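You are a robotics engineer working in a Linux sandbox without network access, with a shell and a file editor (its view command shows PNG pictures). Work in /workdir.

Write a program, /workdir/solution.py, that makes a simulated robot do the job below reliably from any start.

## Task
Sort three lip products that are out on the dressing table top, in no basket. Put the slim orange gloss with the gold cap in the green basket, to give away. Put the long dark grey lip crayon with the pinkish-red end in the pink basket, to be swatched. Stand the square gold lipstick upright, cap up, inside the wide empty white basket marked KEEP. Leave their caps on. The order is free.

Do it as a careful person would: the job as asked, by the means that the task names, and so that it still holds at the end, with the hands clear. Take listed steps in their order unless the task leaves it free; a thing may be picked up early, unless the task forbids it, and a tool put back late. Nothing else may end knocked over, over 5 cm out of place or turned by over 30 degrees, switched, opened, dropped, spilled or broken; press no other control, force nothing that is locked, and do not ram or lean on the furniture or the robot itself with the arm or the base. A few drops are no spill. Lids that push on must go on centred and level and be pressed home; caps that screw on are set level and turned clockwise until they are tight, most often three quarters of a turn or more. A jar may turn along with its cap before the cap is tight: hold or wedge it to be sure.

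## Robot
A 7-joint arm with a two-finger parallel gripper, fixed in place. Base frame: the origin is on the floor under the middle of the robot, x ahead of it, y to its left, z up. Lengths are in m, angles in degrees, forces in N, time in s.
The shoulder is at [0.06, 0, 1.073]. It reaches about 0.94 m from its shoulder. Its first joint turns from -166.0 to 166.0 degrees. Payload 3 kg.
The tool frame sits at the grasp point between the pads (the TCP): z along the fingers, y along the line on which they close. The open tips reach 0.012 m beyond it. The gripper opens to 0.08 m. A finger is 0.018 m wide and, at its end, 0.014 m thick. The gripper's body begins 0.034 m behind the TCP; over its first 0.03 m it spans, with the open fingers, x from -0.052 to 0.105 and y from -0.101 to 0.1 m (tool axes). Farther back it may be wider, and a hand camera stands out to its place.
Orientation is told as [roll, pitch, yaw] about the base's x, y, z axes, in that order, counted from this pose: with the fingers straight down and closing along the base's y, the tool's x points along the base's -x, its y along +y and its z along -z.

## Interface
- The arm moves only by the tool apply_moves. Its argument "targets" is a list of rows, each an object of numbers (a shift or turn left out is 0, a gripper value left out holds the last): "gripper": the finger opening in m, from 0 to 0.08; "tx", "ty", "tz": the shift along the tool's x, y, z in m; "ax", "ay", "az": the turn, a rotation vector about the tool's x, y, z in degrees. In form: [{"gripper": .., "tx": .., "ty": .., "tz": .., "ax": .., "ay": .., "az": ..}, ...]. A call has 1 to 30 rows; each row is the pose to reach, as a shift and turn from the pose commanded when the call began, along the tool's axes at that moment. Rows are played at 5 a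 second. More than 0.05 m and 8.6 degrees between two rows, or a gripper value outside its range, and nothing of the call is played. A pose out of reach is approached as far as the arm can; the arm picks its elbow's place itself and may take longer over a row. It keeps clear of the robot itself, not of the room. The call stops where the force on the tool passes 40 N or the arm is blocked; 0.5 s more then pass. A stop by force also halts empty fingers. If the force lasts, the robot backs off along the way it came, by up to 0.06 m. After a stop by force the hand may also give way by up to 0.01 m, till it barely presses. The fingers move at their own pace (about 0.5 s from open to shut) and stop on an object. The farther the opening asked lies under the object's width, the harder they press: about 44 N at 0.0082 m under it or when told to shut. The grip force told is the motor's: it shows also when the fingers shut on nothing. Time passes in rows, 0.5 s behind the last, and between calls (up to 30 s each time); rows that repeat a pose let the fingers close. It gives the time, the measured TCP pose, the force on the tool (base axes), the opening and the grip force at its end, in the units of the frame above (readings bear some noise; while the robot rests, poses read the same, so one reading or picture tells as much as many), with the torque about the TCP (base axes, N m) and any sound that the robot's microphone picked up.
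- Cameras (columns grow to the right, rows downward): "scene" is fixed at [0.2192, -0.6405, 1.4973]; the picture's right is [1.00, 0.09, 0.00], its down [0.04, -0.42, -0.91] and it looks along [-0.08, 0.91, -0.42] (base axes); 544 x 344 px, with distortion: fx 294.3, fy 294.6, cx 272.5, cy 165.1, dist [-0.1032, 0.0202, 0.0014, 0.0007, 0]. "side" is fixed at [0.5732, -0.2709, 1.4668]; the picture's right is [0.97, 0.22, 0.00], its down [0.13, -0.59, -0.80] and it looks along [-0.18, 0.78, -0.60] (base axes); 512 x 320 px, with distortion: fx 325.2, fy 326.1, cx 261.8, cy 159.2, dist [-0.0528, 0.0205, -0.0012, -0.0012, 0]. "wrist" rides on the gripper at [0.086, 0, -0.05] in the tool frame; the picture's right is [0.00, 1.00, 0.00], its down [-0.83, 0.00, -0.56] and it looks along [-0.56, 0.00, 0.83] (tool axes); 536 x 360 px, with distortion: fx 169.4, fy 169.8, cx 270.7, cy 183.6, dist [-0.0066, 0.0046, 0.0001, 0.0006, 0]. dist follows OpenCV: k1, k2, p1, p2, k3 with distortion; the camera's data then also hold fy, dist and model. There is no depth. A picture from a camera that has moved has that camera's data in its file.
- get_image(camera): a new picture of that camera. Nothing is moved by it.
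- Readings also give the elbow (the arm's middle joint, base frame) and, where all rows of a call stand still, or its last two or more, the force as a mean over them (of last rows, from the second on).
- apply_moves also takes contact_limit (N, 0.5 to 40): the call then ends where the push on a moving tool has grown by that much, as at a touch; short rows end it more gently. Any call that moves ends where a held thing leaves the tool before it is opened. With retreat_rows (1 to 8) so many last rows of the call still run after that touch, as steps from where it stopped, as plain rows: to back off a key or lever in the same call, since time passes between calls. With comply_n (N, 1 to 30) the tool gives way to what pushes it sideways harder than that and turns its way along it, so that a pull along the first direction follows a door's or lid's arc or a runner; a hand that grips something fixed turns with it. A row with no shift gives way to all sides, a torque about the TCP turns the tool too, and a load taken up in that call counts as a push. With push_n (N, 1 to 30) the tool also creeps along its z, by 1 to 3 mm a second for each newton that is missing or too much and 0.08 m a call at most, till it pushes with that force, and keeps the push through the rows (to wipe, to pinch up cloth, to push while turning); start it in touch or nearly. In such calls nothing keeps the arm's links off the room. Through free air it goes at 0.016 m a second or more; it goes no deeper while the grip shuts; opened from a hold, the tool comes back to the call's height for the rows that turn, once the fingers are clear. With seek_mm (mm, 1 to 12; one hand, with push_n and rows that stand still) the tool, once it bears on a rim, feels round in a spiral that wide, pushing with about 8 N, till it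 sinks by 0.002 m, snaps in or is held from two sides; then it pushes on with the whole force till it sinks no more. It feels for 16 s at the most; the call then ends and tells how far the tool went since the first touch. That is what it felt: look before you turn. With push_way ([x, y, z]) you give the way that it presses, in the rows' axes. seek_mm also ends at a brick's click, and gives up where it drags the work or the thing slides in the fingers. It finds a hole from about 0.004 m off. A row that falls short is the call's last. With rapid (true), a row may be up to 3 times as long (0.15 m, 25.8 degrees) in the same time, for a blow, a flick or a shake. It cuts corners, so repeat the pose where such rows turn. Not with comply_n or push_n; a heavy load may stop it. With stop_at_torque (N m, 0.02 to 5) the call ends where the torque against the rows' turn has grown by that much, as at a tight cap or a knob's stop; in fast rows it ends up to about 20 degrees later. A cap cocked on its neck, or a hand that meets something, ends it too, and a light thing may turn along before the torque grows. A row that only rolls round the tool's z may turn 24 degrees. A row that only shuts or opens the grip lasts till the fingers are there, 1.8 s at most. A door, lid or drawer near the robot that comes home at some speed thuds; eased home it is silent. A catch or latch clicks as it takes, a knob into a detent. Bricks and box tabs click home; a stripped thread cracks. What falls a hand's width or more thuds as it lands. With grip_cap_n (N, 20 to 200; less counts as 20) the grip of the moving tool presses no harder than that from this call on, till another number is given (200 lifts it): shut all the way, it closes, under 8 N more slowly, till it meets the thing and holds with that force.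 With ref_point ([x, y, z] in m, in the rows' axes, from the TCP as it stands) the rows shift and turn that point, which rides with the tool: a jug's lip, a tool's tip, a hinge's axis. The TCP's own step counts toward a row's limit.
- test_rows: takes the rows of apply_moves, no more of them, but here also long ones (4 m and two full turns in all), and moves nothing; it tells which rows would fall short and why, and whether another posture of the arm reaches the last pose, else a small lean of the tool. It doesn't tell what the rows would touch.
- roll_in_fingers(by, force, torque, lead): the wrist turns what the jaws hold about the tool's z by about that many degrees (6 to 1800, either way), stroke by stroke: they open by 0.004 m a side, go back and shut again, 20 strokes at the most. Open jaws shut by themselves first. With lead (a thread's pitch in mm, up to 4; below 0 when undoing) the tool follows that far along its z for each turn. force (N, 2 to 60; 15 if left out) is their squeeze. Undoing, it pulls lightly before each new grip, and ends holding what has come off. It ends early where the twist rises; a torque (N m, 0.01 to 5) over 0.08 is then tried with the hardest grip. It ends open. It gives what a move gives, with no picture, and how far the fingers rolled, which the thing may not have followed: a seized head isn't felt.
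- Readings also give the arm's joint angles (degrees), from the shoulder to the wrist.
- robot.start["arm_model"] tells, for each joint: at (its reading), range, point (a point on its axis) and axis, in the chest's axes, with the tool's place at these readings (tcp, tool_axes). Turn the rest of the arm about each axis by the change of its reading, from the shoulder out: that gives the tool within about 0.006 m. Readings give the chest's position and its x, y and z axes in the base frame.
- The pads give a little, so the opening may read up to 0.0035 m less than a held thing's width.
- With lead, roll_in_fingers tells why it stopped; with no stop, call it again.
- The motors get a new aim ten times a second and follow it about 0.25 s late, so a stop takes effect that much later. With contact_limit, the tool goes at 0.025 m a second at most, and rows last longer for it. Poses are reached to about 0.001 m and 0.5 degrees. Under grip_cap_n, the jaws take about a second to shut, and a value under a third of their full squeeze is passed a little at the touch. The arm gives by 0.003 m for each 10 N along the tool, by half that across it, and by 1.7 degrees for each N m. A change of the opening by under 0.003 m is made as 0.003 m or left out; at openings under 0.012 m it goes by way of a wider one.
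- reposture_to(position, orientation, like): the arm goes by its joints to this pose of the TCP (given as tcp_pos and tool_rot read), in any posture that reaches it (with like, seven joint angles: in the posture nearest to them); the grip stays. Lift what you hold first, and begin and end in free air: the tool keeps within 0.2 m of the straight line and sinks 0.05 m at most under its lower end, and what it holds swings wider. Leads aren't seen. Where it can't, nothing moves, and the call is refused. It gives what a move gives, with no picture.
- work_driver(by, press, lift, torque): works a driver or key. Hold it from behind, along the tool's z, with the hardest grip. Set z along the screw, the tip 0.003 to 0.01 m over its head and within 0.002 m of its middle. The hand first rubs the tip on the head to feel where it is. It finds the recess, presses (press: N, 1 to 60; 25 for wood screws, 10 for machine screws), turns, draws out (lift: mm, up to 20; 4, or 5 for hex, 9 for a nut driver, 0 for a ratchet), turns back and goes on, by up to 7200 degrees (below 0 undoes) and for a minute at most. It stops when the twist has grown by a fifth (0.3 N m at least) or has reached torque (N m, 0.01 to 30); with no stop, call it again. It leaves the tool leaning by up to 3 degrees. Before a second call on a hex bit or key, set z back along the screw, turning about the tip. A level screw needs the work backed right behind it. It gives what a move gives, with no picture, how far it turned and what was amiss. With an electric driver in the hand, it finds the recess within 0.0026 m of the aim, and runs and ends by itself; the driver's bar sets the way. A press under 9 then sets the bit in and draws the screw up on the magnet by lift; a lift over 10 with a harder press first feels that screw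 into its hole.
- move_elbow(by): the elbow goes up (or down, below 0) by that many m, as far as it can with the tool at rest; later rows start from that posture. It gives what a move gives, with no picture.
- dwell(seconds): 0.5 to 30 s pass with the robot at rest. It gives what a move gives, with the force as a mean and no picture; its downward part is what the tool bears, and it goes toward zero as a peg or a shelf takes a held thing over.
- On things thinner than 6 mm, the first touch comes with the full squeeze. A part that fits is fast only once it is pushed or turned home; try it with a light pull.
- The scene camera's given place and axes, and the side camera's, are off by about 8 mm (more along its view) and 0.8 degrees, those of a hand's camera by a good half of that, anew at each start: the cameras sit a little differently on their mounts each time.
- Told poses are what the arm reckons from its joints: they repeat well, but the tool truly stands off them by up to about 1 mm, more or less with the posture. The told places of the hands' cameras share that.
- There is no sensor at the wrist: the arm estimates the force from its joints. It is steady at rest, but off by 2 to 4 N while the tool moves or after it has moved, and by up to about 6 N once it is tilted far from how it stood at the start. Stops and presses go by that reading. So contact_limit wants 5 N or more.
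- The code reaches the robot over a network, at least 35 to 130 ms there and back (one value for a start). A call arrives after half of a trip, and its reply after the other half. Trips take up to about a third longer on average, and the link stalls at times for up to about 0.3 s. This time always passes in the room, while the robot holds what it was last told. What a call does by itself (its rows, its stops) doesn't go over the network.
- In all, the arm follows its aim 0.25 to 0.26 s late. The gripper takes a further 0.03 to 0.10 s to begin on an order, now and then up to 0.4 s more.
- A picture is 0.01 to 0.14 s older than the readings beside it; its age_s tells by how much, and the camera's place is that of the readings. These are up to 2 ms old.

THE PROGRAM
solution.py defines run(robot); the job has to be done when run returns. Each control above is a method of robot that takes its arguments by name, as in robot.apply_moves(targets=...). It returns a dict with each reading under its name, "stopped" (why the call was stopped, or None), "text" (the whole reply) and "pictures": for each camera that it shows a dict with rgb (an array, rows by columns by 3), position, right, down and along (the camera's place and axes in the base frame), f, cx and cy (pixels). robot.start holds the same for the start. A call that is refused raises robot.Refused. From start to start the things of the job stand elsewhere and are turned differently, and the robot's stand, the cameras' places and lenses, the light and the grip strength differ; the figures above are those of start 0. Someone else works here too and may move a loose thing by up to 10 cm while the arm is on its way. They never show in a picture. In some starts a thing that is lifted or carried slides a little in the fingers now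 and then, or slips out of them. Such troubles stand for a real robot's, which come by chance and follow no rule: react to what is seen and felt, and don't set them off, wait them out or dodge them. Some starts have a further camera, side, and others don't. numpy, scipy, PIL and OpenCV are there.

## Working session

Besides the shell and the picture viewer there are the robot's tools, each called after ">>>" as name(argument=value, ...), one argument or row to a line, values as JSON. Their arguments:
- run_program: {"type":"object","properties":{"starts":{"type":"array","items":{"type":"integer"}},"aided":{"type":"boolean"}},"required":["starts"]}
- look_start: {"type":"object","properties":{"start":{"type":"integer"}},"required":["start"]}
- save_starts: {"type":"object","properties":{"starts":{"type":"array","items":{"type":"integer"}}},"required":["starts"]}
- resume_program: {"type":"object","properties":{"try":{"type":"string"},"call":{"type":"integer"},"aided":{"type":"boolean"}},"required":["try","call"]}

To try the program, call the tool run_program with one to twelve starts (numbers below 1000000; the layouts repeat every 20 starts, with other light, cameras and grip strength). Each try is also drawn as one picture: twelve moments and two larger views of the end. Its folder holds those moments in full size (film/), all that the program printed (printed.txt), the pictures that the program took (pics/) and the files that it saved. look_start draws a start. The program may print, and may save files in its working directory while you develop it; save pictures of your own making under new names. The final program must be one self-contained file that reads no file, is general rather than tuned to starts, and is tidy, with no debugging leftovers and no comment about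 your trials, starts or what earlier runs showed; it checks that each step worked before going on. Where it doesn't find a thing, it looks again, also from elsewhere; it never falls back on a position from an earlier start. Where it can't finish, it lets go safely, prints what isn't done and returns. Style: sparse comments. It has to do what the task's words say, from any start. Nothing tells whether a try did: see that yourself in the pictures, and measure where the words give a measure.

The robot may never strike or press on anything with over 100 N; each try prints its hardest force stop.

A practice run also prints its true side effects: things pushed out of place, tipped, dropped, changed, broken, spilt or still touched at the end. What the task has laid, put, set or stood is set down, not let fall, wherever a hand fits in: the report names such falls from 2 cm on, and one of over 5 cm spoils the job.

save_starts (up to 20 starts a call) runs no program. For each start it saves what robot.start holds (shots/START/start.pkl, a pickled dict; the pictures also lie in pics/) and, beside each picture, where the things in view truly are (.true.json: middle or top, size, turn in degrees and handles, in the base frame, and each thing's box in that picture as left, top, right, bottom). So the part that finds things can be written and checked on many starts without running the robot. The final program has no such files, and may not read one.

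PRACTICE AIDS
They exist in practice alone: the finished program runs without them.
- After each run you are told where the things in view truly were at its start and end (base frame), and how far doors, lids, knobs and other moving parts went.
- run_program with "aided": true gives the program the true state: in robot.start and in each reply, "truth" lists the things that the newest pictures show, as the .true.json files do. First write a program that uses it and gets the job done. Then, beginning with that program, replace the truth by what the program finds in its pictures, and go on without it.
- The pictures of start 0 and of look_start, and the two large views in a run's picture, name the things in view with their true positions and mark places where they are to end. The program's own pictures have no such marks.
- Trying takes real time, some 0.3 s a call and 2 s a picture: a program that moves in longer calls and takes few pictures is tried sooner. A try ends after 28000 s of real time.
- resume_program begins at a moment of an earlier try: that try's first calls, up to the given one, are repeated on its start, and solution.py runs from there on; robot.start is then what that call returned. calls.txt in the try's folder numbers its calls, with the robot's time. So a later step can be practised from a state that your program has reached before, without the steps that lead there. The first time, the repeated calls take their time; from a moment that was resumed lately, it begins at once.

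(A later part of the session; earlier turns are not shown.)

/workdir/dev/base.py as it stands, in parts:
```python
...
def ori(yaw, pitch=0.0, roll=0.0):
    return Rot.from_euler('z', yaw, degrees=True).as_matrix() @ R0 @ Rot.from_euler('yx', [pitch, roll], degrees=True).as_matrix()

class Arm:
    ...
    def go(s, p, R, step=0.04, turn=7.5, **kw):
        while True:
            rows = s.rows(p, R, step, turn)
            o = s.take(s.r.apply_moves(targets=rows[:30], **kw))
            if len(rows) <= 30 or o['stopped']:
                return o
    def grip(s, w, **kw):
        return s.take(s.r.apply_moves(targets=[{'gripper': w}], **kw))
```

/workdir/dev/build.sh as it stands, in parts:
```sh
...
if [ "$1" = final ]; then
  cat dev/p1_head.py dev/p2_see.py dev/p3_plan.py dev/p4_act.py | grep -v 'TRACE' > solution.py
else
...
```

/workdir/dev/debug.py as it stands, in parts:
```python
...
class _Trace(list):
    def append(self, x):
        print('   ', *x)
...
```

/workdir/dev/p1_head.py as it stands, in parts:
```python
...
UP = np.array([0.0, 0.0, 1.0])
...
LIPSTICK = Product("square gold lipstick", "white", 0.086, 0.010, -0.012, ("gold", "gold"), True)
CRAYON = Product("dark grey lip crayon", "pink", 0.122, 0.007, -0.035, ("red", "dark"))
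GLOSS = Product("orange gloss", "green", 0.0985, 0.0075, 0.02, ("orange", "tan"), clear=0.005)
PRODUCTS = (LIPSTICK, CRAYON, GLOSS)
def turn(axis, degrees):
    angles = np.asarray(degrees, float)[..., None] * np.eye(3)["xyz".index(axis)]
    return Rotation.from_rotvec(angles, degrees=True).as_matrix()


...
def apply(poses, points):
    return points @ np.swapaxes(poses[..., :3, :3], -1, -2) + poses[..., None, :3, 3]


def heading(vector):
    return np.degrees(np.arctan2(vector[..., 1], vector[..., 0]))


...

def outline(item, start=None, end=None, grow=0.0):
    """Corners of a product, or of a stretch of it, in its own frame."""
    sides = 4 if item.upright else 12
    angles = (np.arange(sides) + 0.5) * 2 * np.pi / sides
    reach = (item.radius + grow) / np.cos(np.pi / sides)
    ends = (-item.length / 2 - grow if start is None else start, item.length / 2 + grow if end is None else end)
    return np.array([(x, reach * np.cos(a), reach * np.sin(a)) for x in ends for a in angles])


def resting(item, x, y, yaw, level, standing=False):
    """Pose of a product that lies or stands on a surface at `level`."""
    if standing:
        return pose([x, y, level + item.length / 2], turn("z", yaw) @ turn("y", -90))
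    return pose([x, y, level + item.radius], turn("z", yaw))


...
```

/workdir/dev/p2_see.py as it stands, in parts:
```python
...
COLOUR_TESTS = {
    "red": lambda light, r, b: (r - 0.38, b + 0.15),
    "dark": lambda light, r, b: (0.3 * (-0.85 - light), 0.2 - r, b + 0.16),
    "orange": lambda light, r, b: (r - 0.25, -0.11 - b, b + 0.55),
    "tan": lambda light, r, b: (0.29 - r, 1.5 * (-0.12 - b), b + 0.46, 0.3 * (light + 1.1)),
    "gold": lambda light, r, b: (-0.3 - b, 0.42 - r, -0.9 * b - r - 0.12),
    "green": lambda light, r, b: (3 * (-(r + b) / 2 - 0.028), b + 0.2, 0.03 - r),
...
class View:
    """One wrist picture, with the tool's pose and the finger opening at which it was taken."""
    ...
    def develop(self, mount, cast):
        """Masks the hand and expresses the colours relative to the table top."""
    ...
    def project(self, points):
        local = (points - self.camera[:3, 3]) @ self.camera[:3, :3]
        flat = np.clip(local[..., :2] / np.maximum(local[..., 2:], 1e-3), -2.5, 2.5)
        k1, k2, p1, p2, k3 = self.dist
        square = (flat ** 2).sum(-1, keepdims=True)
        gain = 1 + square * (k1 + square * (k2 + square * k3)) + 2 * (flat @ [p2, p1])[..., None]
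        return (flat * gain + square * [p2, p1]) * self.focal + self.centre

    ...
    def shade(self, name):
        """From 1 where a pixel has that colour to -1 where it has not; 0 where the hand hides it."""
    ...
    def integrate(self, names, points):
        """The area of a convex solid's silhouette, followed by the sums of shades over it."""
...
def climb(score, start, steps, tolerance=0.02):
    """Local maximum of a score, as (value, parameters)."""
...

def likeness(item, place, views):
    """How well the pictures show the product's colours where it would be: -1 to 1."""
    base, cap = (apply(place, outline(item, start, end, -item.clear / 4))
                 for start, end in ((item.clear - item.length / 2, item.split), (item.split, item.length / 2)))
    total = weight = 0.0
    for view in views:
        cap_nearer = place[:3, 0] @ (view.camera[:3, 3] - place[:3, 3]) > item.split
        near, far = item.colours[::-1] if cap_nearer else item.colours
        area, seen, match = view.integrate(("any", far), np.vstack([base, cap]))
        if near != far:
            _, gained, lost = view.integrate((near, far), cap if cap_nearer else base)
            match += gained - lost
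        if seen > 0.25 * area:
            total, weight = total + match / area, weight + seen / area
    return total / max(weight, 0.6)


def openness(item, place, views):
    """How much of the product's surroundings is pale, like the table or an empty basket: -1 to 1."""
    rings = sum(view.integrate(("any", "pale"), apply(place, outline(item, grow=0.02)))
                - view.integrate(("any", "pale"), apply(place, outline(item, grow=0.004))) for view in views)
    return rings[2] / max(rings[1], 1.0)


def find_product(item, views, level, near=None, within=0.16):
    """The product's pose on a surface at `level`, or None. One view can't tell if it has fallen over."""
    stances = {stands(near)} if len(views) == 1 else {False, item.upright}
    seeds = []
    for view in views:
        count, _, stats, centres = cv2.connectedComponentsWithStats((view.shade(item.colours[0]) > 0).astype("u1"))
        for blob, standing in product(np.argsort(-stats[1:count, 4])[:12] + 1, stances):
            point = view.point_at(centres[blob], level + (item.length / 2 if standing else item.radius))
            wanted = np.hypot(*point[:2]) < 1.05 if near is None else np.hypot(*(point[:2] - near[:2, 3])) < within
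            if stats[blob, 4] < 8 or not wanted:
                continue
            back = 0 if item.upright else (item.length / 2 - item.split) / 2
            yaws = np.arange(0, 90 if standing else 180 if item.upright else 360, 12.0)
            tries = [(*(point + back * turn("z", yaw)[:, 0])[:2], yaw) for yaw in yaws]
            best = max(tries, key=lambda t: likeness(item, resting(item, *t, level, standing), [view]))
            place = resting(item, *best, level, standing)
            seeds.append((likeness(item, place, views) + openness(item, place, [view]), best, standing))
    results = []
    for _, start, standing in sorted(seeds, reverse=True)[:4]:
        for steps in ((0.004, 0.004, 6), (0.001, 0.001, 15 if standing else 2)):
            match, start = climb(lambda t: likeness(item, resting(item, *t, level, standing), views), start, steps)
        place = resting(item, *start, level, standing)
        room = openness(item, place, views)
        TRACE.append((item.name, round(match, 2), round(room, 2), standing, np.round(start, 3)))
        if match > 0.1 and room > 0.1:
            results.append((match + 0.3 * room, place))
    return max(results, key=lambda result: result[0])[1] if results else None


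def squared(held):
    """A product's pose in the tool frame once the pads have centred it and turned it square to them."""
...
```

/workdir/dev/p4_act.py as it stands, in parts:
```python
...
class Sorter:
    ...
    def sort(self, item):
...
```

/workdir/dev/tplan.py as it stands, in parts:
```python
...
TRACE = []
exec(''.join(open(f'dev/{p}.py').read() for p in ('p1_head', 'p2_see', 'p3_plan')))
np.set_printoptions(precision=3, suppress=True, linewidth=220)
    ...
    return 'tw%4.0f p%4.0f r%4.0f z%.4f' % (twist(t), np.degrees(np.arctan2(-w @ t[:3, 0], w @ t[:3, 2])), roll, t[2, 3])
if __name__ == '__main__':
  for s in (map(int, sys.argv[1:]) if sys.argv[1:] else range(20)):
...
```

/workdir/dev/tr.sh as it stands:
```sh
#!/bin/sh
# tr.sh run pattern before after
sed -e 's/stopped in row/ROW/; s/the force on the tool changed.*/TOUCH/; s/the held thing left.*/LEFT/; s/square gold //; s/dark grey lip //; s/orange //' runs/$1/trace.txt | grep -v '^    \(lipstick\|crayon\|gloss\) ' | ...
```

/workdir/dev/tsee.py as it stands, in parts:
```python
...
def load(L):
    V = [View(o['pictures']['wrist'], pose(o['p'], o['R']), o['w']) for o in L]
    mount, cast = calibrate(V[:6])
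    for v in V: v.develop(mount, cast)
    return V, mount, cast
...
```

```bash
cd /workdir; echo == 49; dev/tr.sh 010_start49 'deliver crayon' 3 22 | head -100; echo == 47;  dev/tr.sh 010_start47 'take gloss' 0 32 | head -70
```

```text
== 49
66 apply 12 5 t=131.9 [0.4222, 0.5353, 0.764] [0.0, -9.3, 44.9] F [1.0, 0.7, 0.5] w 0.0355 ROW 12: the force on the tool passed it
    level 0.7502
67 apply 1  t=133.9 [0.4221, 0.5355, 0.764] [0.0, -9.3, 44.9] F [0.9, 0.7, 0.7] w 0.0134  
>> deliver crayon
68 apply 4  t=135.8 [0.4222, 0.5351, 0.8698] [-0.1, -9.3, 44.9] F [0.5, 1.8, 0.2] w 0.0 ROW 4: LEFT
The crayon: ROW 4: LEFT
>> recover
69 apply 1  t=137.1 [0.4223, 0.535, 0.8695] [-0.1, -9.2, 44.9] F [0.4, 1.8, -0.2] w 0.08  
>> relocate crayon 
70 apply 5  t=138.7 [0.4545, 0.5679, 0.9111] [-0.1, 0.1, 25.1] F [1.1, 1.8, 0.2] w 0.08  
  TRUE lip crayon [0.446, 0.558, 0.757] -45.0 90
72 picture 14
73 apply 11  t=143.1 [0.4555, 0.5682, 0.9092] [-0.1, -0.1, 100.4] F [0.3, -0.4, 0.0] w 0.08  
75 picture 15
>> take crayon
76 apply 1  t=150.4 [0.4555, 0.5682, 0.9093] [-0.1, -0.1, 100.3] F [0.2, -0.4, 0.2] w 0.0381  
77 apply 10  t=153.2 [0.4142, 0.528, 0.8751] [0.1, -8.9, 44.5] F [0.1, -0.1, 0.5] w 0.0349  
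79 picture 16
80 apply 1  t=158.7 [0.4152, 0.5284, 0.8742] [0.1, -8.9, 44.6] F [0.4, -0.2, 0.5] w 0.0349  
81 apply 4 8 t=163.0 [0.4162, 0.5275, 0.7824] [0.1, -8.9, 44.6] F [0.0, 0.5, 0.9] w 0.0349  
82 apply 12 5 t=165.9 [0.4157, 0.528, 0.7642] [-0.3, -9.1, 44.7] F [-1.0, -1.1, 1.1] w 0.0349 ROW 11: TOUCH
    level 0.7503
83 apply 1  t=167.4 [0.4155, 0.5282, 0.7642] [-0.4, -9.1, 44.7] F [-0.6, -0.3, 0.5] w 0.0134  
>> deliver crayon
84 apply 4  t=168.6 [0.4155, 0.5279, 0.8527] [-0.3, -9.5, 44.7] F [1.2, 2.1, 2.0] w 0.0 ROW 4: LEFT
The crayon: ROW 4: LEFT
>> recover
85 apply 1  t=169.5 [0.4151, 0.5278, 0.8744] [-0.3, -9.3, 44.7] F [1.4, 1.9, 0.6] w 0.0  
86 apply 1  t=170.7 [0.4152, 0.528, 0.8746] [-0.3, -9.3, 44.7] F [1.5, 2.0, 1.0] w 0.08  
>> relocate crayon 
87 apply 5  t=172.4 [0.4489, 0.5607, 0.9106] [0.1, 0.1, 25.2] F [0.2, 1.3, -1.0] w 0.08  
  TRUE lip crayon [0.444, 0.557, 0.757] -45.0 90
89 picture 17
90 apply 11  t=176.5 [0.45, 0.5611, 0.9106] [-0.1, 0.2, 100.4] F [-0.2, 0.9, 0.1] w 0.08  
92 picture 18
>> take gloss
93 apply 1  t=182.9 [0.4497, 0.5613, 0.9106] [-0.1, 0.2, 100.2] F [-0.2, 0.9, -0.1] w 0.0368  
94 apply 11  t=185.9 [0.348, 0.6032, 0.8752] [0.0, -18.0, 43.1] F [0.3, 0.2, -0.9] w 0.0368  
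96 picture 19
97 apply 1  t=191.2 [0.3486, 0.6027, 0.8761] [0.0, -18.0, 42.6] F [-0.3, 0.9, -0.7] w 0.0368  
98 apply 4 8 t=195.6 [0.3479, 0.6022, 0.7834] [0.0, -18.0, 42.6] F [-0.4, -0.8, -0.5] w 0.0368  
99 apply 12 5 t=198.5 [0.3482, 0.6022, 0.765] [0.0, -17.9, 42.6] F [-0.5, -0.7, 0.6] w 0.0368 ROW 11: TOUCH
    level 0.7503
100 apply 1  t=200.0 [0.3482, 0.6023, 0.765] [0.0, -18.0, 42.6] F [-0.5, -0.2, -0.7] w 0.0141  
>> deliver gloss
101 apply 4  t=201.5 [0.3478, 0.6018, 0.8698] [0.0, -18.0, 42.7] F [0.2, 0.1, -0.7] w 0.0141  
--
123 apply 12 5 t=246.8 [0.4137, 0.5271, 0.7642] [0.2, -9.0, 44.4] F [1.0, 0.6, 1.0] w 0.0358 ROW 12: TOUCH
    level 0.7503
124 apply 1  t=248.4 [0.4138, 0.527, 0.7642] [0.0, -8.7, 44.4] F [1.8, 0.7, 0.7] w 0.0134  
>> deliver crayon
125 apply 4  t=250.0 [0.4133, 0.5263, 0.8687] [0.0, -8.6, 44.4] F [0.6, 1.0, -0.5] w 0.0134  
126 apply 22  t=255.1 [0.1651, 0.7672, 0.8914] [-0.1, 3.7, 179.4] F [0.9, -0.2, -0.3] w 0.0134  
  TRUE lip crayon [0.185, 0.767, 0.834] 98.0 167
  TRUE to swatch basket [0.139, 0.804, 0.778] 14.0 0
128 picture 24
    held -0.34 0.89 [-0.0026  0.0098 27.2643]
    confirm pink 0.09 [0.0023 0.3621]
129 apply 8  t=258.9 [0.1436, 0.735, 0.9103] [0.0, -0.1, 129.2] F [-0.5, 1.4, -0.1] w 0.0134  
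  TRUE lip crayon [0.154, 0.724, 0.853] 48.0 171
131 picture 25
    held -0.37 0.92 [-0.0001  0.0074 27.164 ]
132 apply 11  t=263.2 [0.1427, 0.7355, 0.9111] [0.0, 0.3, 54.2] F [-0.1, 0.7, 0.3] w 0.0134  
  TRUE lip crayon [0.134, 0.723, 0.853] -27.0 171
134 picture 26
    held 0.02 0.88 [ 0.0082  0.0007 27.1838]
    pink 1.12 0.71 0.54
135 apply 7  t=267.6 [0.0549, 0.7823, 0.892] [0.1, 3.6, 15.0] F [0.5, 0.9, -0.2] w 0.0134  
  TRUE lip crayon [0.037, 0.778, 0.835] -66.0 167
  TRUE to swatch basket [0.131, 0.83, 0.778] 3.0 0
137 picture 27
    held -0.23 0.92 [ 0.0001  0.0071 27.0503]
    confirm pink 0.21 [0.0029 1.2759]
== 47
>> take gloss
69 apply 1  t=140.8 [0.0579, 0.7257, 0.9089] [0.1, 0.1, 60.3] F [0.9, -0.4, 2.2] w 0.037  
70 apply 9  t=143.3 [0.2936, 0.6144, 0.876] [0.2, 17.9, 42.8] F [1.0, -1.1, 1.6] w 0.037  
72 picture 14
73 apply 1  t=149.5 [0.295, 0.616, 0.875] [-0.3, 18.1, 42.2] F [-2.7, -0.1, 2.4] w 0.037  
74 apply 4 8 t=153.7 [0.2941, 0.6155, 0.7822] [0.1, 18.0, 42.4] F [-1.0, 1.2, 1.5] w 0.037  
75 apply 12 5 t=156.6 [0.2951, 0.6163, 0.7643] [0.1, 17.9, 42.4] F [-2.2, -0.1, 2.8] w 0.037 ROW 11: TOUCH
    level 0.7496
76 apply 1  t=157.9 [0.2956, 0.6154, 0.7643] [0.1, 17.9, 41.9] F [0.4, -1.1, 1.9] w 0.014  
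>> deliver gloss
77 apply 4  t=159.5 [0.2953, 0.6151, 0.8693] [0.1, 18.0, 41.9] F [-0.8, 1.8, 1.5] w 0.014  
78 apply 17  t=163.5 [0.6564, 0.2703, 0.8913] [0.0, 2.7, 8.3] F [-1.2, -1.2, 0.6] w 0.014  
  TRUE lip gloss [0.612, 0.263, 0.872] -78.0 74
80 picture 15
    held 0.73 0.93 [-0.0009  0.0065 -8.147 ]
    confirm green 0.7 [0.0005 0.113 ]
81 apply 1  t=166.0 [0.6565, 0.2698, 0.8907] [-0.1, 3.1, 8.0] F [-0.8, 0.4, 1.5] w 0.014  
82 apply 3 8 t=170.0 [0.6571, 0.2701, 0.8056] [-0.1, 3.0, 8.0] F [-1.6, -0.3, -1.0] w 0.0139  
83 apply 9 5 t=171.6 [0.6557, 0.2694, 0.799] [0.2, 2.7, 8.1] F [-1.5, 1.4, 1.8] w 0.0139 ROW 5: TOUCH
The gloss: the hand met something on its way down.
>> recover
84 apply 4  t=173.0 [0.6559, 0.2686, 0.8906] [0.2, 2.8, 8.1] F [-0.2, -0.6, -0.3] w 0.0139  
85 apply 17  t=176.9 [0.295, 0.6136, 0.8692] [0.0, 17.8, 41.7] F [1.5, 0.6, -0.6] w 0.0139  
86 apply 3 8 t=181.0 [0.295, 0.6157, 0.7832] [0.1, 17.8, 42.3] F [-1.0, -0.2, 0.9] w 0.0139  
87 apply 11 5 t=183.7 [0.296, 0.6159, 0.7643] [0.1, 17.8, 41.8] F [-1.1, 0.2, 3.6] w 0.0139 ROW 11: TOUCH
>> let_go 
88 apply 1  t=184.7 [0.296, 0.6158, 0.7643] [0.1, 17.8, 41.8] F [-1.1, 0.2, 3.2] w 0.0259  
89 apply 4  t=186.0 [0.2967, 0.615, 0.8747] [0.1, 17.8, 41.8] F [-1.0, -1.0, -0.5] w 0.0259  
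>> take gloss
90 apply 1  t=192.9 [0.2967, 0.6154, 0.8748] [0.1, 17.8, 41.8] F [-1.5, -0.8, -1.0] w 0.037  
91 apply 1  t=193.7 [0.2954, 0.6165, 0.8761] [0.1, 17.8, 41.8] F [-1.7, -1.1, 0.3] w 0.037  
  TRUE lip gloss [0.26, 0.583, 0.757] -48.0 90
93 picture 16
94 apply 1  t=200.0 [0.2956, 0.6152, 0.8747] [0.0, 18.3, 42.1] F [0.1, 0.2, 1.5] w 0.037  
95 apply 4 8 t=204.2 [0.2949, 0.6156, 0.7822] [0.0, 18.3, 42.1] F [1.0, 2.1, 0.7] w 0.037  
96 apply 12 5 t=206.8 [0.2956, 0.6155, 0.7658] [0.2, 17.6, 42.1] F [-1.2, 0.2, 2.1] w 0.037 ROW 10: TOUCH
    level 0.7511
97 apply 1  t=208.1 [0.2957, 0.6155, 0.7661] [0.2, 17.6, 41.7] F [0.4, 0.5, 0.2] w 0.0142  
>> deliver gloss
98 apply 4  t=209.6 [0.296, 0.6156, 0.8713] [0.2, 17.6, 41.7] F [-1.1, 1.7, -0.4] w 0.0142  
99 apply 17  t=211.7 [0.4569, 0.4619, 0.8812] [0.1, 11.2, 26.9] F [-2.5, -1.7, 2.6] w 0.0 ROW 8: LEFT
The gloss: ROW 8: LEFT
>> recover
100 apply 1  t=212.9 [0.4564, 0.4615, 0.8815] [0.0, 11.1, 26.9] F [-1.5, -0.2, 1.9] w 0.0797  
>> relocate gloss 
101 apply 3  t=214.1 [0.4264, 0.4463, 0.9108] [0.2, 0.1, 20.8] F [-1.0, 0.4, 0.5] w 0.0797  
  TRUE lip gloss [0.454, 0.476, 0.757] -93.0 90
  TRUE square lipstick [0.529, 0.602, 0.768] -43.0 0
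  TRUE keep basket [0.534, 0.604, 0.778] -44.0 0
103 picture 17
104 apply 11  t=218.0 [0.426, 0.4468, 0.911] [0.0, 0.1, 95.5] F [-1.4, -1.3, 1.0] w 0.0797  
106 picture 18
>> take gloss
107 apply 1  t=223.0 [0.4261, 0.4467, 0.9108] [0.0, 0.1, 95.4] F [-1.1, -1.5, 1.5] w 0.0367  
108 apply 18  t=227.3 [0.4103, 0.4781, 0.8776] [0.1, 38.4, 177.4] F [-2.8, 0.6, 0.3] w 0.0367  
110 picture 19
111 apply 3  t=231.2 [0.409, 0.48, 0.8777] [-0.2, 17.7, 176.8] F [-2.3, -1.5, 0.7] w 0.0367  
113 picture 20
114 apply 1  t=234.7 [0.4094, 0.48, 0.8761] [0.2, 17.9, 176.9] F [-2.3, 1.9, 2.1] w 0.0367  
115 apply 4 8 t=238.9 [0.4082, 0.4797, 0.7836] [0.2, 18.0, 177.3] F [-1.8, 0.2, 1.6] w 0.0367  
116 apply 12 5 t=242.1 [0.4073, 0.4789, 0.7641] [-0.2, 17.8, 177.3] F [-2.3, -0.1, 2.0] w 0.0367 ROW 12: TOUCH
    level 0.7493
117 apply 1  t=243.4 [0.4082, 0.479, 0.7644] [-0.2, 18.1, 177.2] F [2.0, -0.9, 1.5] w 0.0142  
>> deliver gloss
118 apply 4  t=245.1 [0.4079, 0.478, 0.8688] [-0.2, 18.1, 177.2] F [-2.5, -1.0, -0.2] w 0.0142  
119 apply 24  t=250.4 [0.6287, 0.2946, 0.8888] [0.1, 4.8, 27.3] F [-1.2, -1.8, 2.3] w 0.0142  
120 apply 3  t=251.6 [0.6562, 0.2691, 0.8902] [-0.1, 3.2, 8.3] F [-1.5, 0.3, 1.2] w 0.0142  
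  TRUE lip gloss [0.614, 0.263, 0.872] 107.0 75
122 picture 21
    held 0.65 0.92 [-0.0057  0.0077 -2.6425]
```

```bash
cd /workdir; for s in 41 42 43 44 45 46 47 48 49 50 54 58; do echo "== $s $(grep -m1 level runs/010_start$s/trace.txt)  $(grep -B1 '>> deliver' runs/010_start$s/trace.txt | grep -o 'w 0[.0-9]*' | tr '\n' ' ')"; done; cat > dev/inhand.py <<'EOF'
import sys, pickle, glob
TRACE = []
exec(''.join(open(f'dev/{p}.py').read() for p in ('p1_head', 'p2_see', 'p3_plan')))
np.set_printoptions(precision=1, suppress=True, linewidth=220)
NAMES = {LIPSTICK.name: ('square lipstick', 'square lipstick cap', 0.0275), CRAYON.name: ('lip crayon', 'lip crayon cap', 0.002), GLOSS.name: ('lip gloss', 'lip gloss wand cap', 0.01425)}
ITEM = {i.name: i for i in PRODUCTS}
def true_pose(T, name):
    n, c, off = NAMES[name]; t = T[n]
    if name == LIPSTICK.name:
        ax = np.subtract(T[c]['centre'], t['centre']); ax /= np.linalg.norm(ax)
        if t['tilt'] == 0: ax = UP
    else:
        a, b = np.radians(t['yaw'] + 90), np.radians(t['tilt']); ax = np.array([np.cos(a)*np.sin(b), np.sin(a)*np.sin(b), np.cos(b)])
        if c in T and t['tilt'] != 90:
            d = np.subtract(T[c]['centre'], t['centre'])
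            if np.linalg.norm(d) < 0.06 and d[:2] @ ax[:2] < 0: ax[:2] *= -1
    return np.array(t['centre']) + off*ax, ax
if __name__ == '__main__':
  for f in sorted(glob.glob('runs/%s/log.pkl' % sys.argv[1])):
    D = pickle.load(open(f, 'rb')); out = []
    for k, o in enumerate(D['log']):
        if o['item']:
            c, ax = true_pose(o['T'], o['item']); R = o['tool'][:3, :3]
            c = R.T @ (c - o['tool'][:3, 3]); ax = R.T @ ax; h = o['held']
            ang = np.degrees(np.arctan2(-ax[2], ax[0]) - np.arctan2(-h[2, 0], h[0, 0])); ang = (ang + 180) % 360 - 180
            out.append('%d %s %s %.0f' % (k, o['item'].split()[-1][:2], (c - h[:3, 3])*1e3, ang))
    print(f.split('/')[1], ' | '.join(out))
EOF
python3 dev/inhand.py '010_*'; dev/tr.sh 010_start49 'deliver lipstick' 2 3
```

```text
== 41     level 0.7504  w 0.0252 w 0.019 w 0.0135 w 0.014 
== 42     level 0.7502  w 0.0231 w 0.0133 w 0.0139 
== 43     level 0.7493  w 0.0192 w 0.0134 w 0.0134 w 0.0142 
== 44     level 0.7493  w 0.0194 w 0.0134 w 0.0143 
== 45     level 0.7507  w 0.0227 w 0.0133 w 0.0138 
== 46     level 0.7506  w 0.0203 w 0.0136 w 0.0139 
== 47     level 0.7494  w 0.0191 w 0.0134 w 0.014 w 0.0142 w 0.0142 
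== 48     level 0.7480  w 0.019 w 0.0133 w 0.0139 
== 49     level 0.7516  w 0.0218 w 0.0192 w 0.0134 w 0.0134 w 0.0141 w 0.0134 
== 50     level 0.7498  w 0.025 w 0.0238 w 0.0136 w 0.014 w 0.014 
== 54     level 0.7472  w 0.019 w 0.0137 w 0.0141 
== 58     level 0.7490  w 0.0211 w 0.0134 w 0.0139 w 0.0142 
010_start41 10 li [ 6.9 -0.  -1.6] -0 | 14 cr [ 2.2 -0.  -0.2] 0 | 18 gl [ 1.5 -0.9 -1. ] 0
010_start42 7 li [ 3.2  0.2 -0.2] 0 | 11 cr [1.1 0.  1.1] -0 | 15 gl [-1.5  0.9  0.4] -1
010_start43 7 li [ 1.6  0.1 -1.3] 0 | 14 cr [ 2.8 -0.2 -0.6] -0 | 18 gl [5.4 1.  5.6] -7
010_start44 7 li [ 3.3  0.2 -0.9] -0 | 11 cr [ 3.7 -1.  -1.9] 0 | 15 gl [-2.3 -1.1  0.2] 1
010_start45 7 li [1.3 0.3 0.2] 0 | 11 cr [ 2.  -0.1 -0.9] 0 | 15 gl [-0.2  0.8  0.7] 0
010_start46 7 li [1.4 0.  0.7] -0 | 11 cr [ 1.6 -1.5 -1.4] 0 | 15 gl [-0.5 -0.  -0.6] -1
010_start47 7 li [ 2.5 -0.2 -1. ] -0 | 11 cr [ 3.5  0.2 -1. ] 0 | 15 gl [-1.1  0.1 -1.1] -1 | 21 gl [-3.   2.  -1.9] -0
010_start48 7 li [ 6.7 -0.1 -4.7] -0 | 11 cr [ 3.8 -0.2 -1. ] 1 | 15 gl [-0.2 -0.5  0.1] -0
010_start49 10 li [ 2.5 -0.2  1.3] 0 | 20 gl [-1.7 -0.6  0.7] 0 | 24 cr [62.  -0.5 46. ] 90 | 25 cr [61.3 -0.9 45.4] 90 | 26 cr [60.9 -0.8 45.6] 90 | 27 cr [60.5  0.2 46. ] 91 | 28 cr [60.4 -0.6 45.9] 90 | 29 cr [61.2 -0.8 46. ] 90 | 30 cr [61.7  0.5 45.5] 93
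010_start50 10 li [ 1.2  0.1 -1.2] 0 | 14 cr [ 1.7 -0.2 -0.2] -0 | 21 gl [-0.2 -0.3 -0.5] -0
010_start54 7 li [ 1.9  0.1 -2.6] 0 | 11 cr [ 0.5 -0.1 -0.7] -0 | 15 gl [-2.   0.7 -0.8] -1
010_start58 7 li [ 2.7  0.5 -1. ] 0 | 11 cr [ 3.   0.6 -1.3] 0 | 18 gl [ 4.8 12.1  2.1] 16
26 apply 9 5 t=63.5 [0.4946, 0.47, 0.8124] [-0.2, -8.8, 119.7] F [0.1, 1.6, 1.7] w 0.0522  
27 apply 1  t=65.4 [0.4946, 0.47, 0.8125] [-0.2, -8.8, 119.7] F [0.1, 1.6, 1.6] w 0.0218  
>> deliver lipstick
28 apply 3  t=66.7 [0.4945, 0.4686, 0.8879] [-0.5, -8.9, 119.6] F [0.2, 1.3, 0.6] w 0.0019 ROW 3: LEFT
The lipstick: ROW 3: LEFT
>> recover
--
42 apply 9 5 t=88.2 [0.4933, 0.4708, 0.8128] [-0.2, -8.8, 105.6] F [1.4, -0.8, 1.0] w 0.0518  
43 apply 1  t=90.0 [0.4934, 0.4709, 0.813] [-0.2, -8.8, 105.6] F [1.5, -0.7, 1.0] w 0.0192  
>> deliver lipstick
44 apply 3  t=91.3 [0.4931, 0.4699, 0.8876] [-0.3, -8.9, 105.5] F [0.6, -1.3, -1.0] w 0.0192  
45 apply 6  t=93.1 [0.6685, 0.4832, 0.8888] [-0.2, -9.1, 98.6] F [0.2, 0.1, -0.1] w 0.0192  
  TRUE square lipstick [0.669, 0.481, 0.841] -82.0 0
```

```bash
cd /workdir; cat > dev/crops2.py <<'EOF'
import sys; sys.path.insert(0,'dev')
from inhand import *
tiles=[]
for s in (41,42,45,48,49,50):
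    D = pickle.load(open(f'runs/010_start{s}/log.pkl','rb')); o = D['log'][6]
    v = View(o['picture'], o['tool'], o['width']).develop(*D['calibration'])
    t = o['T']['square lipstick']; P = resting(LIPSTICK, *t['centre'][:2], t['yaw'], .75, True)
    c = v.project(P[:3,3]).astype(int) + [0,-8]; k=4
    def crop(im):
        im = cv2.copyMakeBorder(im, 70,70,70,70, cv2.BORDER_CONSTANT)
        return cv2.resize(im[c[1]+20:c[1]+120, c[0]+40:c[0]+100], None, fx=k, fy=k, interpolation=cv2.INTER_NEAREST)
    a = crop(o['picture']['rgb']); 
    b = crop(np.dstack([((v.shade('gold')+1)*127).astype('u1')]*3))
    h = cv2.convexHull(((v.project(apply(P, outline(LIPSTICK))) - c + [30.5, 50.5])*k).astype('i4')); cv2.polylines(b,[h],True,(0,255,0),1)
    tiles.append(np.hstack([a,b]))
im = np.vstack([np.hstack(tiles[:3]), np.hstack(tiles[3:])])
cv2.imwrite('pics/crops.png', im[...,::-1])
EOF
python3 dev/crops2.py
```

```text
(no output)
```

View /workdir/pics/crops.png

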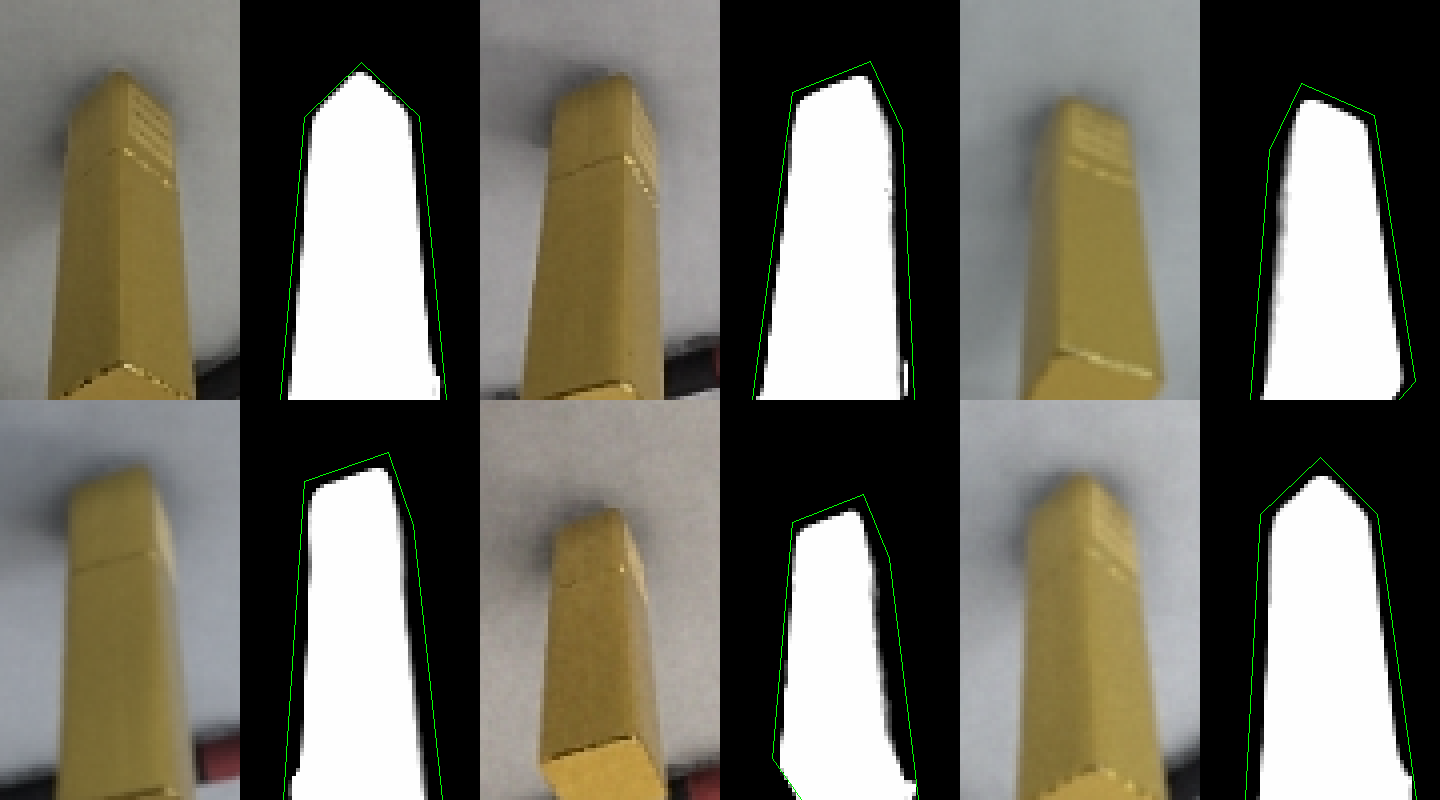

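```bash
cd /workdir; python3 - <<'EOF'
s = open('dev/p1_head.py').read()
old = s[s.index('def outline('):s.index('def resting')]
new = '''def outline(item, start=None, end=None, grow=0.0):
    """Corners of a product, or of a stretch of it, in its own frame."""
    angles = np.radians(np.arange(15, 360, 30))
    ring = np.c_[np.cos(angles), np.sin(angles)]
    flat = 0.75 * item.radius * item.upright
    ring = flat * np.sign(ring) + (item.radius + grow - flat) * ring / ring.max()
    ends = (-item.length / 2 - grow if start is None else start, item.length / 2 + grow if end is None else end)
    return np.c_[np.repeat(ends, len(ring)), np.tile(ring, (2, 1))]


'''
s = s.replace(old, new)
open('dev/p1_head.py','w').write(s)
s = open('dev/p2_see.py').read()
old = s[s.index('def likeness(item'):s.index('def openness')]
new = '''def evidence(item, place, views):
    """Per view, in pixels: the product's silhouette, its unhidden part, and the votes for its colours."""
    base, cap = (apply(place, outline(item, start, end, -item.clear / 4))
                 for start, end in ((item.clear - item.length / 2, item.split), (item.split, item.length / 2)))
    sums = []
    for view in views:
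        cap_nearer = place[:3, 0] @ (view.camera[:3, 3] - place[:3, 3]) > item.split
        near, far = item.colours[::-1] if cap_nearer else item.colours
        sums.append(view.integrate(("any", far), np.vstack([base, cap])))
        if near != far:
            _, gained, lost = view.integrate((near, far), cap if cap_nearer else base)
            sums[-1][2] += gained - lost
    return np.array(sums).T


def likeness(item, place, views):
    """How well the pictures show the product's colours where it would be: -1 to 1."""
    area, seen, votes = evidence(item, place, views)
    weights = (seen > 0.25 * area) / np.maximum(area, 1)
    return votes @ weights / max(seen @ weights, 0.6)


def fit_product(item, placed, start, steps, views, spread=np.inf):
    """Best parameters of the pose `placed(parameters)`, as (score, parameters); `spread` ties them to the start."""
    area, seen, _ = evidence(item, placed(start), views)
    weights = np.sqrt(seen) / np.maximum(area, 1) / max(np.sqrt(seen).sum(), 1)
    return climb(lambda t: evidence(item, placed(t), views)[2] @ weights - np.sum(((t - start) / spread) ** 2), start, steps)


'''
s = s.replace(old, new)
old = s[s.index('    results = []\n    for _, start, standing'):s.index('        room = openness(item, place, views)')]
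new = '''    results = []
    for _, start, standing in sorted(seeds, reverse=True)[:4]:
        def placed(t):
            return resting(item, *t, level, standing)

        start = fit_product(item, placed, np.array(start), (0.004, 0.004, 6), views)[1]
        weights = 1 / np.maximum(evidence(item, placed(start), views)[0], 1) ** 0.5
        fits = [fit_product(item, placed, start + (0, 0, yaw), (0.001, 0.001, 8 if standing else 2), views)[1]
                for yaw in ((0, 22, 45, 67) if standing else (0,))]
        start = max(fits, key=lambda t: evidence(item, placed(t), views)[2] @ weights)
        place = placed(start)
        match = likeness(item, place, views)
'''
s = s.replace(old, new)
open('dev/p2_see.py','w').write(s)
EOF
cat > dev/tlip.py <<'EOF'
import sys, time; sys.path.insert(0,'dev')
from inhand import *
def err(P, t):
    if P is None: return 'NONE'
    d = (P[:2, 3] - t['centre'][:2]) * 1e3
    return '%5.1f %5.1f %5.1f' % (*(turn('z', -45)[:2,:2] @ d), (heading(P[:3, 2]) - t['yaw'] + 45) % 90 - 45)
for f in sorted(glob.glob('runs/%s/log.pkl' % sys.argv[1])):
    D = pickle.load(open(f, 'rb')); L = D['log']; t0 = time.time()
    V = [View(o['picture'], o['tool'], o['width']).develop(*D['calibration']) for o in L[:7]]
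    t = L[6]['T']['square lipstick']; lv = L[6]['level']; near = resting(LIPSTICK, *t['centre'][:2], 0, .75, True)
    print(f.split('/')[1], 'lv %.4f' % lv, '| survey', err(find_product(LIPSTICK, V[:6], lv), t), '| hover', err(find_product(LIPSTICK, V[6:], lv, near), t), TRACE[-1][1], '| all', err(find_product(LIPSTICK, V, lv, near), t), '%.0fs' % (time.time() - t0), flush=True)
EOF
python3 dev/tlip.py '010_*'
```

```text
010_start41 lv 0.7504 | survey   2.2   1.5 -28.1 | hover   0.3  -0.8  23.3 0.9 | all   1.7   1.7 -22.6 10s
010_start42 lv 0.7502 | survey  -1.1   3.2 -23.7 | hover   1.0   0.8 -13.9 0.91 | all   0.8   2.1  -1.7 11s
010_start43 lv 0.7493 | survey   0.6   0.8  -6.1 | hover   0.0   2.3  -1.9 0.82 | all   0.6   0.8  -6.1 13s
010_start44 lv 0.7493 | survey   1.1  -0.1 -10.3 | hover   0.9   1.7  -2.6 0.75 | all   1.1   0.3 -10.3 10s
010_start45 lv 0.7507 | survey   1.7   0.5  15.8 | hover  -0.8  -0.4  19.3 0.79 | all   1.3   0.8  17.4 10s
010_start46 lv 0.7506 | survey   0.6   2.9  -0.5 | hover  -0.0   1.7  -4.8 0.72 | all   0.4   2.5  -0.4 9s
010_start47 lv 0.7494 | survey   0.4   2.1   4.3 | hover   1.1   2.6  -4.4 0.78 | all   0.6   2.0   3.9 8s
010_start48 lv 0.7480 | survey   1.1   0.0 -20.3 | hover   1.4   3.3 -12.5 0.87 | all   1.4   0.7 -20.2 7s
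010_start49 lv 0.7516 | survey   2.3  -0.8 -18.0 | hover   1.4   0.7 -15.0 0.8 | all   1.9  -0.3 -17.3 8s
010_start50 lv 0.7498 | survey   2.0  -0.3 -36.8 | hover   0.3   1.3 -22.9 0.88 | all   1.0   0.4  26.1 8s
010_start54 lv 0.7472 | survey  -1.6  -0.9   0.4 | hover  -0.6   1.6   2.8 0.85 | all  -1.3   0.7   9.6 9s
010_start58 lv 0.7490 | survey   0.4  -1.2  -9.3 | hover   0.6   0.8  -2.7 0.82 | all   0.4  -1.2  -9.3 8s
```

```bash
cd /workdir; cat > dev/tlip2.py <<'EOF'
import sys, time; sys.path.insert(0,'dev')
from inhand import *
from dataclasses import replace
for f in sorted(glob.glob('runs/%s/log.pkl' % sys.argv[1])):
    D = pickle.load(open(f, 'rb')); L = D['log']; t0 = time.time()
    o = L[6]; v = View(o['picture'], o['tool'], o['width']).develop(*D['calibration'])
    t = o['T']['square lipstick']; lv = o['level']; line = ''
    for thr in (-0.3, -0.2):
        COLOUR_TESTS['gold'] = lambda light, r, b: (thr - b, 0.42 - r, -0.9 * b - r - 0.12 + (thr + 0.3) * 0.7)
        v.maps.clear()
        a0 = evidence(LIPSTICK, resting(LIPSTICK, *t['centre'][:2], 0, lv, True), [v])[0, 0]
        def sc(p):
            it = replace(LIPSTICK, radius=0.01 + p[3], length=0.086 + 2 * p[3])
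            return evidence(it, resting(LIPSTICK, *p[:3], lv, True), [v])[2, 0] / a0
        res = [climb(sc, [*t['centre'][:2], t['yaw'] + y, 0], (0.001, 0.001, 8, 0.0005)) for y in (-33, -11, 11, 33)]
        res.sort(key=lambda r: -r[0]); m, p = res[0]
        line += ' | %5.1f %5.1f yaw %5.1f grow %5.2f' % (*((p[:2] - t['centre'][:2]) * 1e3), (p[2] - t['yaw'] + 45) % 90 - 45, p[3] * 1e3) + ' ' + str([(round(float(r[0] - m), 3), round((r[1][2] - t['yaw'] + 45) % 90 - 45)) for r in res[1:]])
    print(f.split('/')[1][-2:], line, flush=True)
EOF
python3 dev/tlip2.py '010_*'
```

```text
41  |   0.2   0.4 yaw  -2.6 grow -0.65 [(-0.0, -3), (-0.0, -3), (-0.0, -3)] |   0.3  -0.1 yaw   0.6 grow -0.41 [(-0.0, 1), (-0.0, 1), (-0.0, 1)]
42  |   0.1   2.2 yaw  -2.5 grow -0.63 [(-0.0, -2), (-0.0, -2), (-0.0, -3)] |  -0.0   2.1 yaw  -0.8 grow -0.25 [(-0.0, -1), (-0.0, -1), (-0.0, -1)]
43  |  -0.9   1.1 yaw  -1.8 grow -0.69 [(-0.003, -8), (-0.003, -8), (-0.004, -8)] |  -0.8   0.9 yaw  -1.7 grow -0.41 [(-0.0, -2), (-0.004, -9), (-0.007, -10)]
44  |   0.4   0.7 yaw  -5.0 grow -1.06 [(-0.0, -3), (-0.0, -3), (-0.005, -10)] |   0.3   0.3 yaw  -2.7 grow -0.57 [(-0.0, -3), (-0.0, -3), (-0.008, -10)]
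45  |  -0.3   0.9 yaw   0.9 grow -1.26 [(-0.0, 1), (-0.0, 1), (-0.0, 1)] |  -0.1   0.6 yaw  -0.4 grow -0.84 [(-0.0, 0), (-0.0, 0), (-0.0, -1)]
46  |  -1.1   0.7 yaw   0.1 grow -1.07 [(-0.0, 0), (-0.0, 0), (-0.028, -5)] |  -0.9   0.7 yaw  -1.0 grow -0.57 [(-0.0, -1), (-0.0, -1), (-0.0, -1)]
47  |  -0.6   1.5 yaw   0.8 grow -0.81 [(-0.0, 1), (-0.0, 1), (-0.0, 1)] |  -0.3   1.2 yaw   0.9 grow -0.58 [(-0.0, 1), (-0.004, -4), (-0.066, 45)]
48  |  -1.4   3.8 yaw  -9.6 grow -0.54 [(-0.0, -10), (-0.0, -9), (-0.0, -10)] |  -1.2   2.8 yaw  -4.3 grow -0.34 [(-0.0, -4), (-0.036, -42), (-0.036, -42)]
49  |   0.6   2.3 yaw  -7.6 grow -0.99 [(-0.0, -8), (-0.0, -8), (-0.0, -8)] |   0.4   1.6 yaw  -3.9 grow -0.61 [(-0.0, -4), (-0.0, -4), (-0.051, -36)]
50  |  -0.3   1.4 yaw  -1.9 grow -0.86 [(-0.0, -2), (-0.0, -2), (-0.0, -2)] |  -0.4   1.2 yaw  -3.2 grow -0.45 [(-0.0, -3), (-0.0, -3), (-0.0, -3)]
54  |  -2.3   0.7 yaw   3.4 grow -0.49 [(-0.0, 3), (-0.0, 3), (-0.0, 3)] |  -1.9   0.6 yaw   3.1 grow -0.15 [(-0.0, 3), (-0.0, 3), (-0.0, 3)]
58  |   0.7   0.3 yaw  -5.2 grow -0.78 [(-0.0, -3), (-0.0, -3), (-0.052, -39)] |   0.4   0.4 yaw  -4.5 grow -0.37 [(-0.0, -4), (-0.0, -4), (-0.011, -13)]
```

```bash
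cd /workdir; python3 - <<'EOF'
s = open('dev/p2_see.py').read()
old = s[s.index('def evidence(item'):s.index('    sums = []\n    for view in views:\n        cap_nearer')]
new = '''def evidence(item, place, views, grow=0.0):
    """Per view, in pixels: the product's silhouette, its unhidden part, and the votes for its colours."""
    end = item.length / 2 + grow
    base, cap = (apply(place, outline(item, *stretch, grow - item.clear / 4))
                 for stretch in ((item.clear - end, item.split), (item.split, end)))
'''
s = s.replace(old, new)
old = s[s.index('def fit_product('):s.index('def openness')]
new = '''def fit_product(item, placed, start, steps, views, spread=np.inf):
    """Best parameters of the pose `placed(parameters)`; `spread` ties them to the start.

    Blur makes a coloured patch look thinner than its thing, so the thickness is fitted along.
    """
    area, seen, _ = evidence(item, placed(start), views)
    weights = np.sqrt(seen) / np.maximum(area, 1) / max(np.sqrt(seen).sum(), 1)

    def score(t):
        votes = evidence(item, placed(t[:-1]), views, t[-1])[2]
        return votes @ weights - np.sum(((t[:-1] - start) / spread) ** 2) - (t[-1] / 0.01) ** 2

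    best = np.append(start, 0)
    for scale in (1, 0.4):
        value, best = climb(score, best, scale * np.append(steps, 0.0005), 0.05)
    return value, best[:-1]


'''
s = s.replace(old, new)
old = s[s.index('        start = fit_product(item, placed, np.array(start)'):s.index('        match = likeness(item, place, views)')]
new = '''        place = placed(fit_product(item, placed, np.array(start), (0.003, 0.003, 25 if standing else 5), views)[1])
'''
s = s.replace(old, new)
s = s.replace('(-0.3 - b, 0.42 - r, -0.9 * b - r - 0.12)', '(-0.21 - b, 0.42 - r, -0.9 * b - r - 0.06)')
open('dev/p2_see.py','w').write(s)
EOF
python3 dev/tlip.py '010_*'
```

```text
010_start41 lv 0.7504 | survey   1.9   1.0  -3.5 | hover   0.1  -0.2   0.2 0.0 | all   1.6   1.0  -0.6 4s
010_start42 lv 0.7502 | survey  -1.3   3.0  -0.7 | hover   1.5   1.5  -2.0 0.91 | all   0.5   1.5   0.0 4s
010_start43 lv 0.7493 | survey   1.1   1.0  -0.4 | hover  -0.0   1.2  -2.1 -0.87 | all   0.6   1.2  -3.8 3s
010_start44 lv 0.7493 | survey   0.9  -0.1  -3.0 | hover   0.4   0.2  -2.9 0.0 | all   0.8  -0.3  -5.6 4s
010_start45 lv 0.7507 | survey   2.0   0.1   2.6 | hover   0.4   0.4   2.8 0.0 | all   1.7   0.8   4.1 4s
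010_start46 lv 0.7506 | survey   0.2   2.8  -1.3 | hover  -0.2   1.1  -0.9 0.0 | all   0.0   2.2  -1.4 4s
010_start47 lv 0.7494 | survey   0.7   0.7   1.9 | hover   0.7   1.1   0.9 0.0 | all   0.8   0.9   0.3 4s
010_start48 lv 0.7480 | survey   0.7  -0.1  -3.4 | hover   0.9   2.6 -11.9 0.94 | all   0.5   0.4  -5.2 4s
010_start49 lv 0.7516 | survey   2.0  -0.7  -1.5 | hover   1.4   0.8  -7.0 0.0 | all   1.6  -0.1  -2.8 4s
010_start50 lv 0.7498 | survey   1.5   0.1  -1.0 | hover   0.9   1.5  -4.6 0.0 | all   0.8   0.8   0.8 3s
010_start54 lv 0.7472 | survey  -1.4  -1.2  -1.3 | hover  -0.9   1.8   3.1 0.92 | all  -1.1   0.1   0.8 4s
010_start58 lv 0.7490 | survey   0.5  -1.4  -1.4 | hover   0.6   0.0  -4.4 -0.89 | all   0.4  -1.0  -3.3 4s
```

```bash
cd /workdir; cat dev/base.py > solution.py; cat >> solution.py <<'EOF'

def run(robot):
    a = Arm(robot)
    c = np.array([0.696, 0.327]); R = ori(19)
    a.go([*c, 0.95], R); a.go([*c, 0.85], R); a.grip(0.008)
    for z in (0.795, 0.790, 0.786, 0.783, 0.780, 0.777, 0.774):
        a.go([*c, z], R, step=0.004, contact_limit=6); a.go([*c, z], R, step=0.004, contact_limit=6)
        out = []
        for w in (0.014, 0.018, 0.022, 0.026, 0.03):
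            o = a.grip(w); out.append((o['gripper_width'], o['finger_force']))
            if o['gripper_width'] < w - 0.002: break
        print(a.p[2], out, o['contact_force'])
        a.grip(0.008)
    a.go([*c, 0.9], R)
EOF
```

```text
(no output)
```

>>> run_program(
  starts=[40],
  aided=true,
)

```text
start 40: the program ran to its end; ended at 70 s after 53 calls; force stops 0; side effects: none; picture: runs/011_start40/film.png
truly, at the start (base frame, m): lip gloss middle [0.259, 0.653, 0.757], turned -47.0 degrees; give away basket top [0.696, 0.327, 0.752], turned 19.0 degrees; lip crayon middle [0.345, 0.6, 0.757], turned -45.0 degrees; to swatch basket top [-0.019, 0.881, 0.752], turned 120.0 degrees; square lipstick middle [0.389, 0.502, 0.765], turned -45.0 degrees; keep basket top [0.529, 0.671, 0.752], turned -45.0 degrees; square lipstick cap middle [0.389, 0.502, 0.809], turned -45.0 degrees; lip gloss wand cap middle [0.274, 0.667, 0.757], turned -47.0 degrees; lip crayon cap middle [0.373, 0.628, 0.757], turned -45.0 degrees
truly, at the end (base frame, m): lip gloss middle [0.259, 0.653, 0.757], turned -47.0 degrees; give away basket top [0.696, 0.328, 0.752], turned 19.0 degrees; lip crayon middle [0.345, 0.6, 0.757], turned -45.0 degrees; to swatch basket top [-0.019, 0.881, 0.752], turned 120.0 degrees; square lipstick middle [0.389, 0.502, 0.765], turned -45.0 degrees; keep basket top [0.529, 0.671, 0.752], turned -45.0 degrees; give away basket middle [0.696, 0.328, 0.778], turned 19.0 degrees; cooler door middle [0.921, 0.405, 0.88], turned to 0.0 degrees (shut 0.0, open 115.0); right unit top drawer middle [0.739, 0.329, 0.612], slid to 0.0 (shut 0.0, open 0.4); desk calendar middle [0.866, 0.577, 0.785], turned -45.0 degrees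; parcel scale tare button middle [0.749, 0.636, 0.769], slid to -0.0 (shut 0.0, open 0.002); square lipstick cap middle [0.389, 0.502, 0.809], turned -45.0 degrees; cosmetics cooler middle [1.004, 0.488, 0.875], turned -45.0 degrees; keep basket middle [0.529, 0.671, 0.778], turned -45.0 degrees; right unit second drawer middle [0.739, 0.329, 0.476], slid to 0.0 (shut 0.0, open 0.4); parcel scale middle [0.77, 0.736, 0.759], turned -45.0 degrees
truly, parts that move: cooler door turns from 0 (shut) to 115 (open) degrees: 0 at the start, 0 to 0 on the way, 0 at the end; right unit top drawer slides from 0 (shut) to 400 (open) mm: 0 at the start, 0 to 0 on the way, 0 at the end; right unit second drawer slides from 0 (shut) to 400 (open) mm: 0 at the start, 0 to 0 on the way, 0 at the end; right unit third drawer slides from 0 (shut) to 400 (open) mm: 0 at the start, 0 to 0 on the way, 0 at the end; parcel scale tare button slides from 0 (shut) to 2 (open) mm: -0 at the start, -0 to -0 on the way, -0 at the end
0.7952 [(0.0139, 0.0), (0.0179, 0.0), (0.0219, 0.0), (0.0258, 0.1), (0.0299, 0.1)] [0.0, 0.2, 0.1]
0.7896 [(0.0139, 0.1), (0.0179, 0.0), (0.0219, 0.1), (0.0258, 0.2), (0.0279, 0.0)] [0.0, -0.5, 0.7]
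0.7855 [(0.0136, 0.0), (0.0177, 0.1), (0.0216, 0.0), (0.0231, 0.1)] [-0.8, -0.5, -0.1]
0.7834 [(0.0141, 0.0), (0.018, 0.1), (0.0207, 0.1), (0.0211, 0.0)] [-1.4, 0.8, 0.3]
0.7798 [(0.0143, 0.1), (0.0184, 0.0), (0.0202, 0.0), (0.0202, 0.1)] [-1.8, 0.3, -0.1]
0.7772 [(0.0141, 0.1), (0.018, 0.1), (0.0197, 0.0)] [-1.1, 0.2, -0.3]
0.7742 [(0.0145, 0.1), (0.0185, 0.1), (0.0194, 0.1)] [-0.4, 0.6, 0.3]
```

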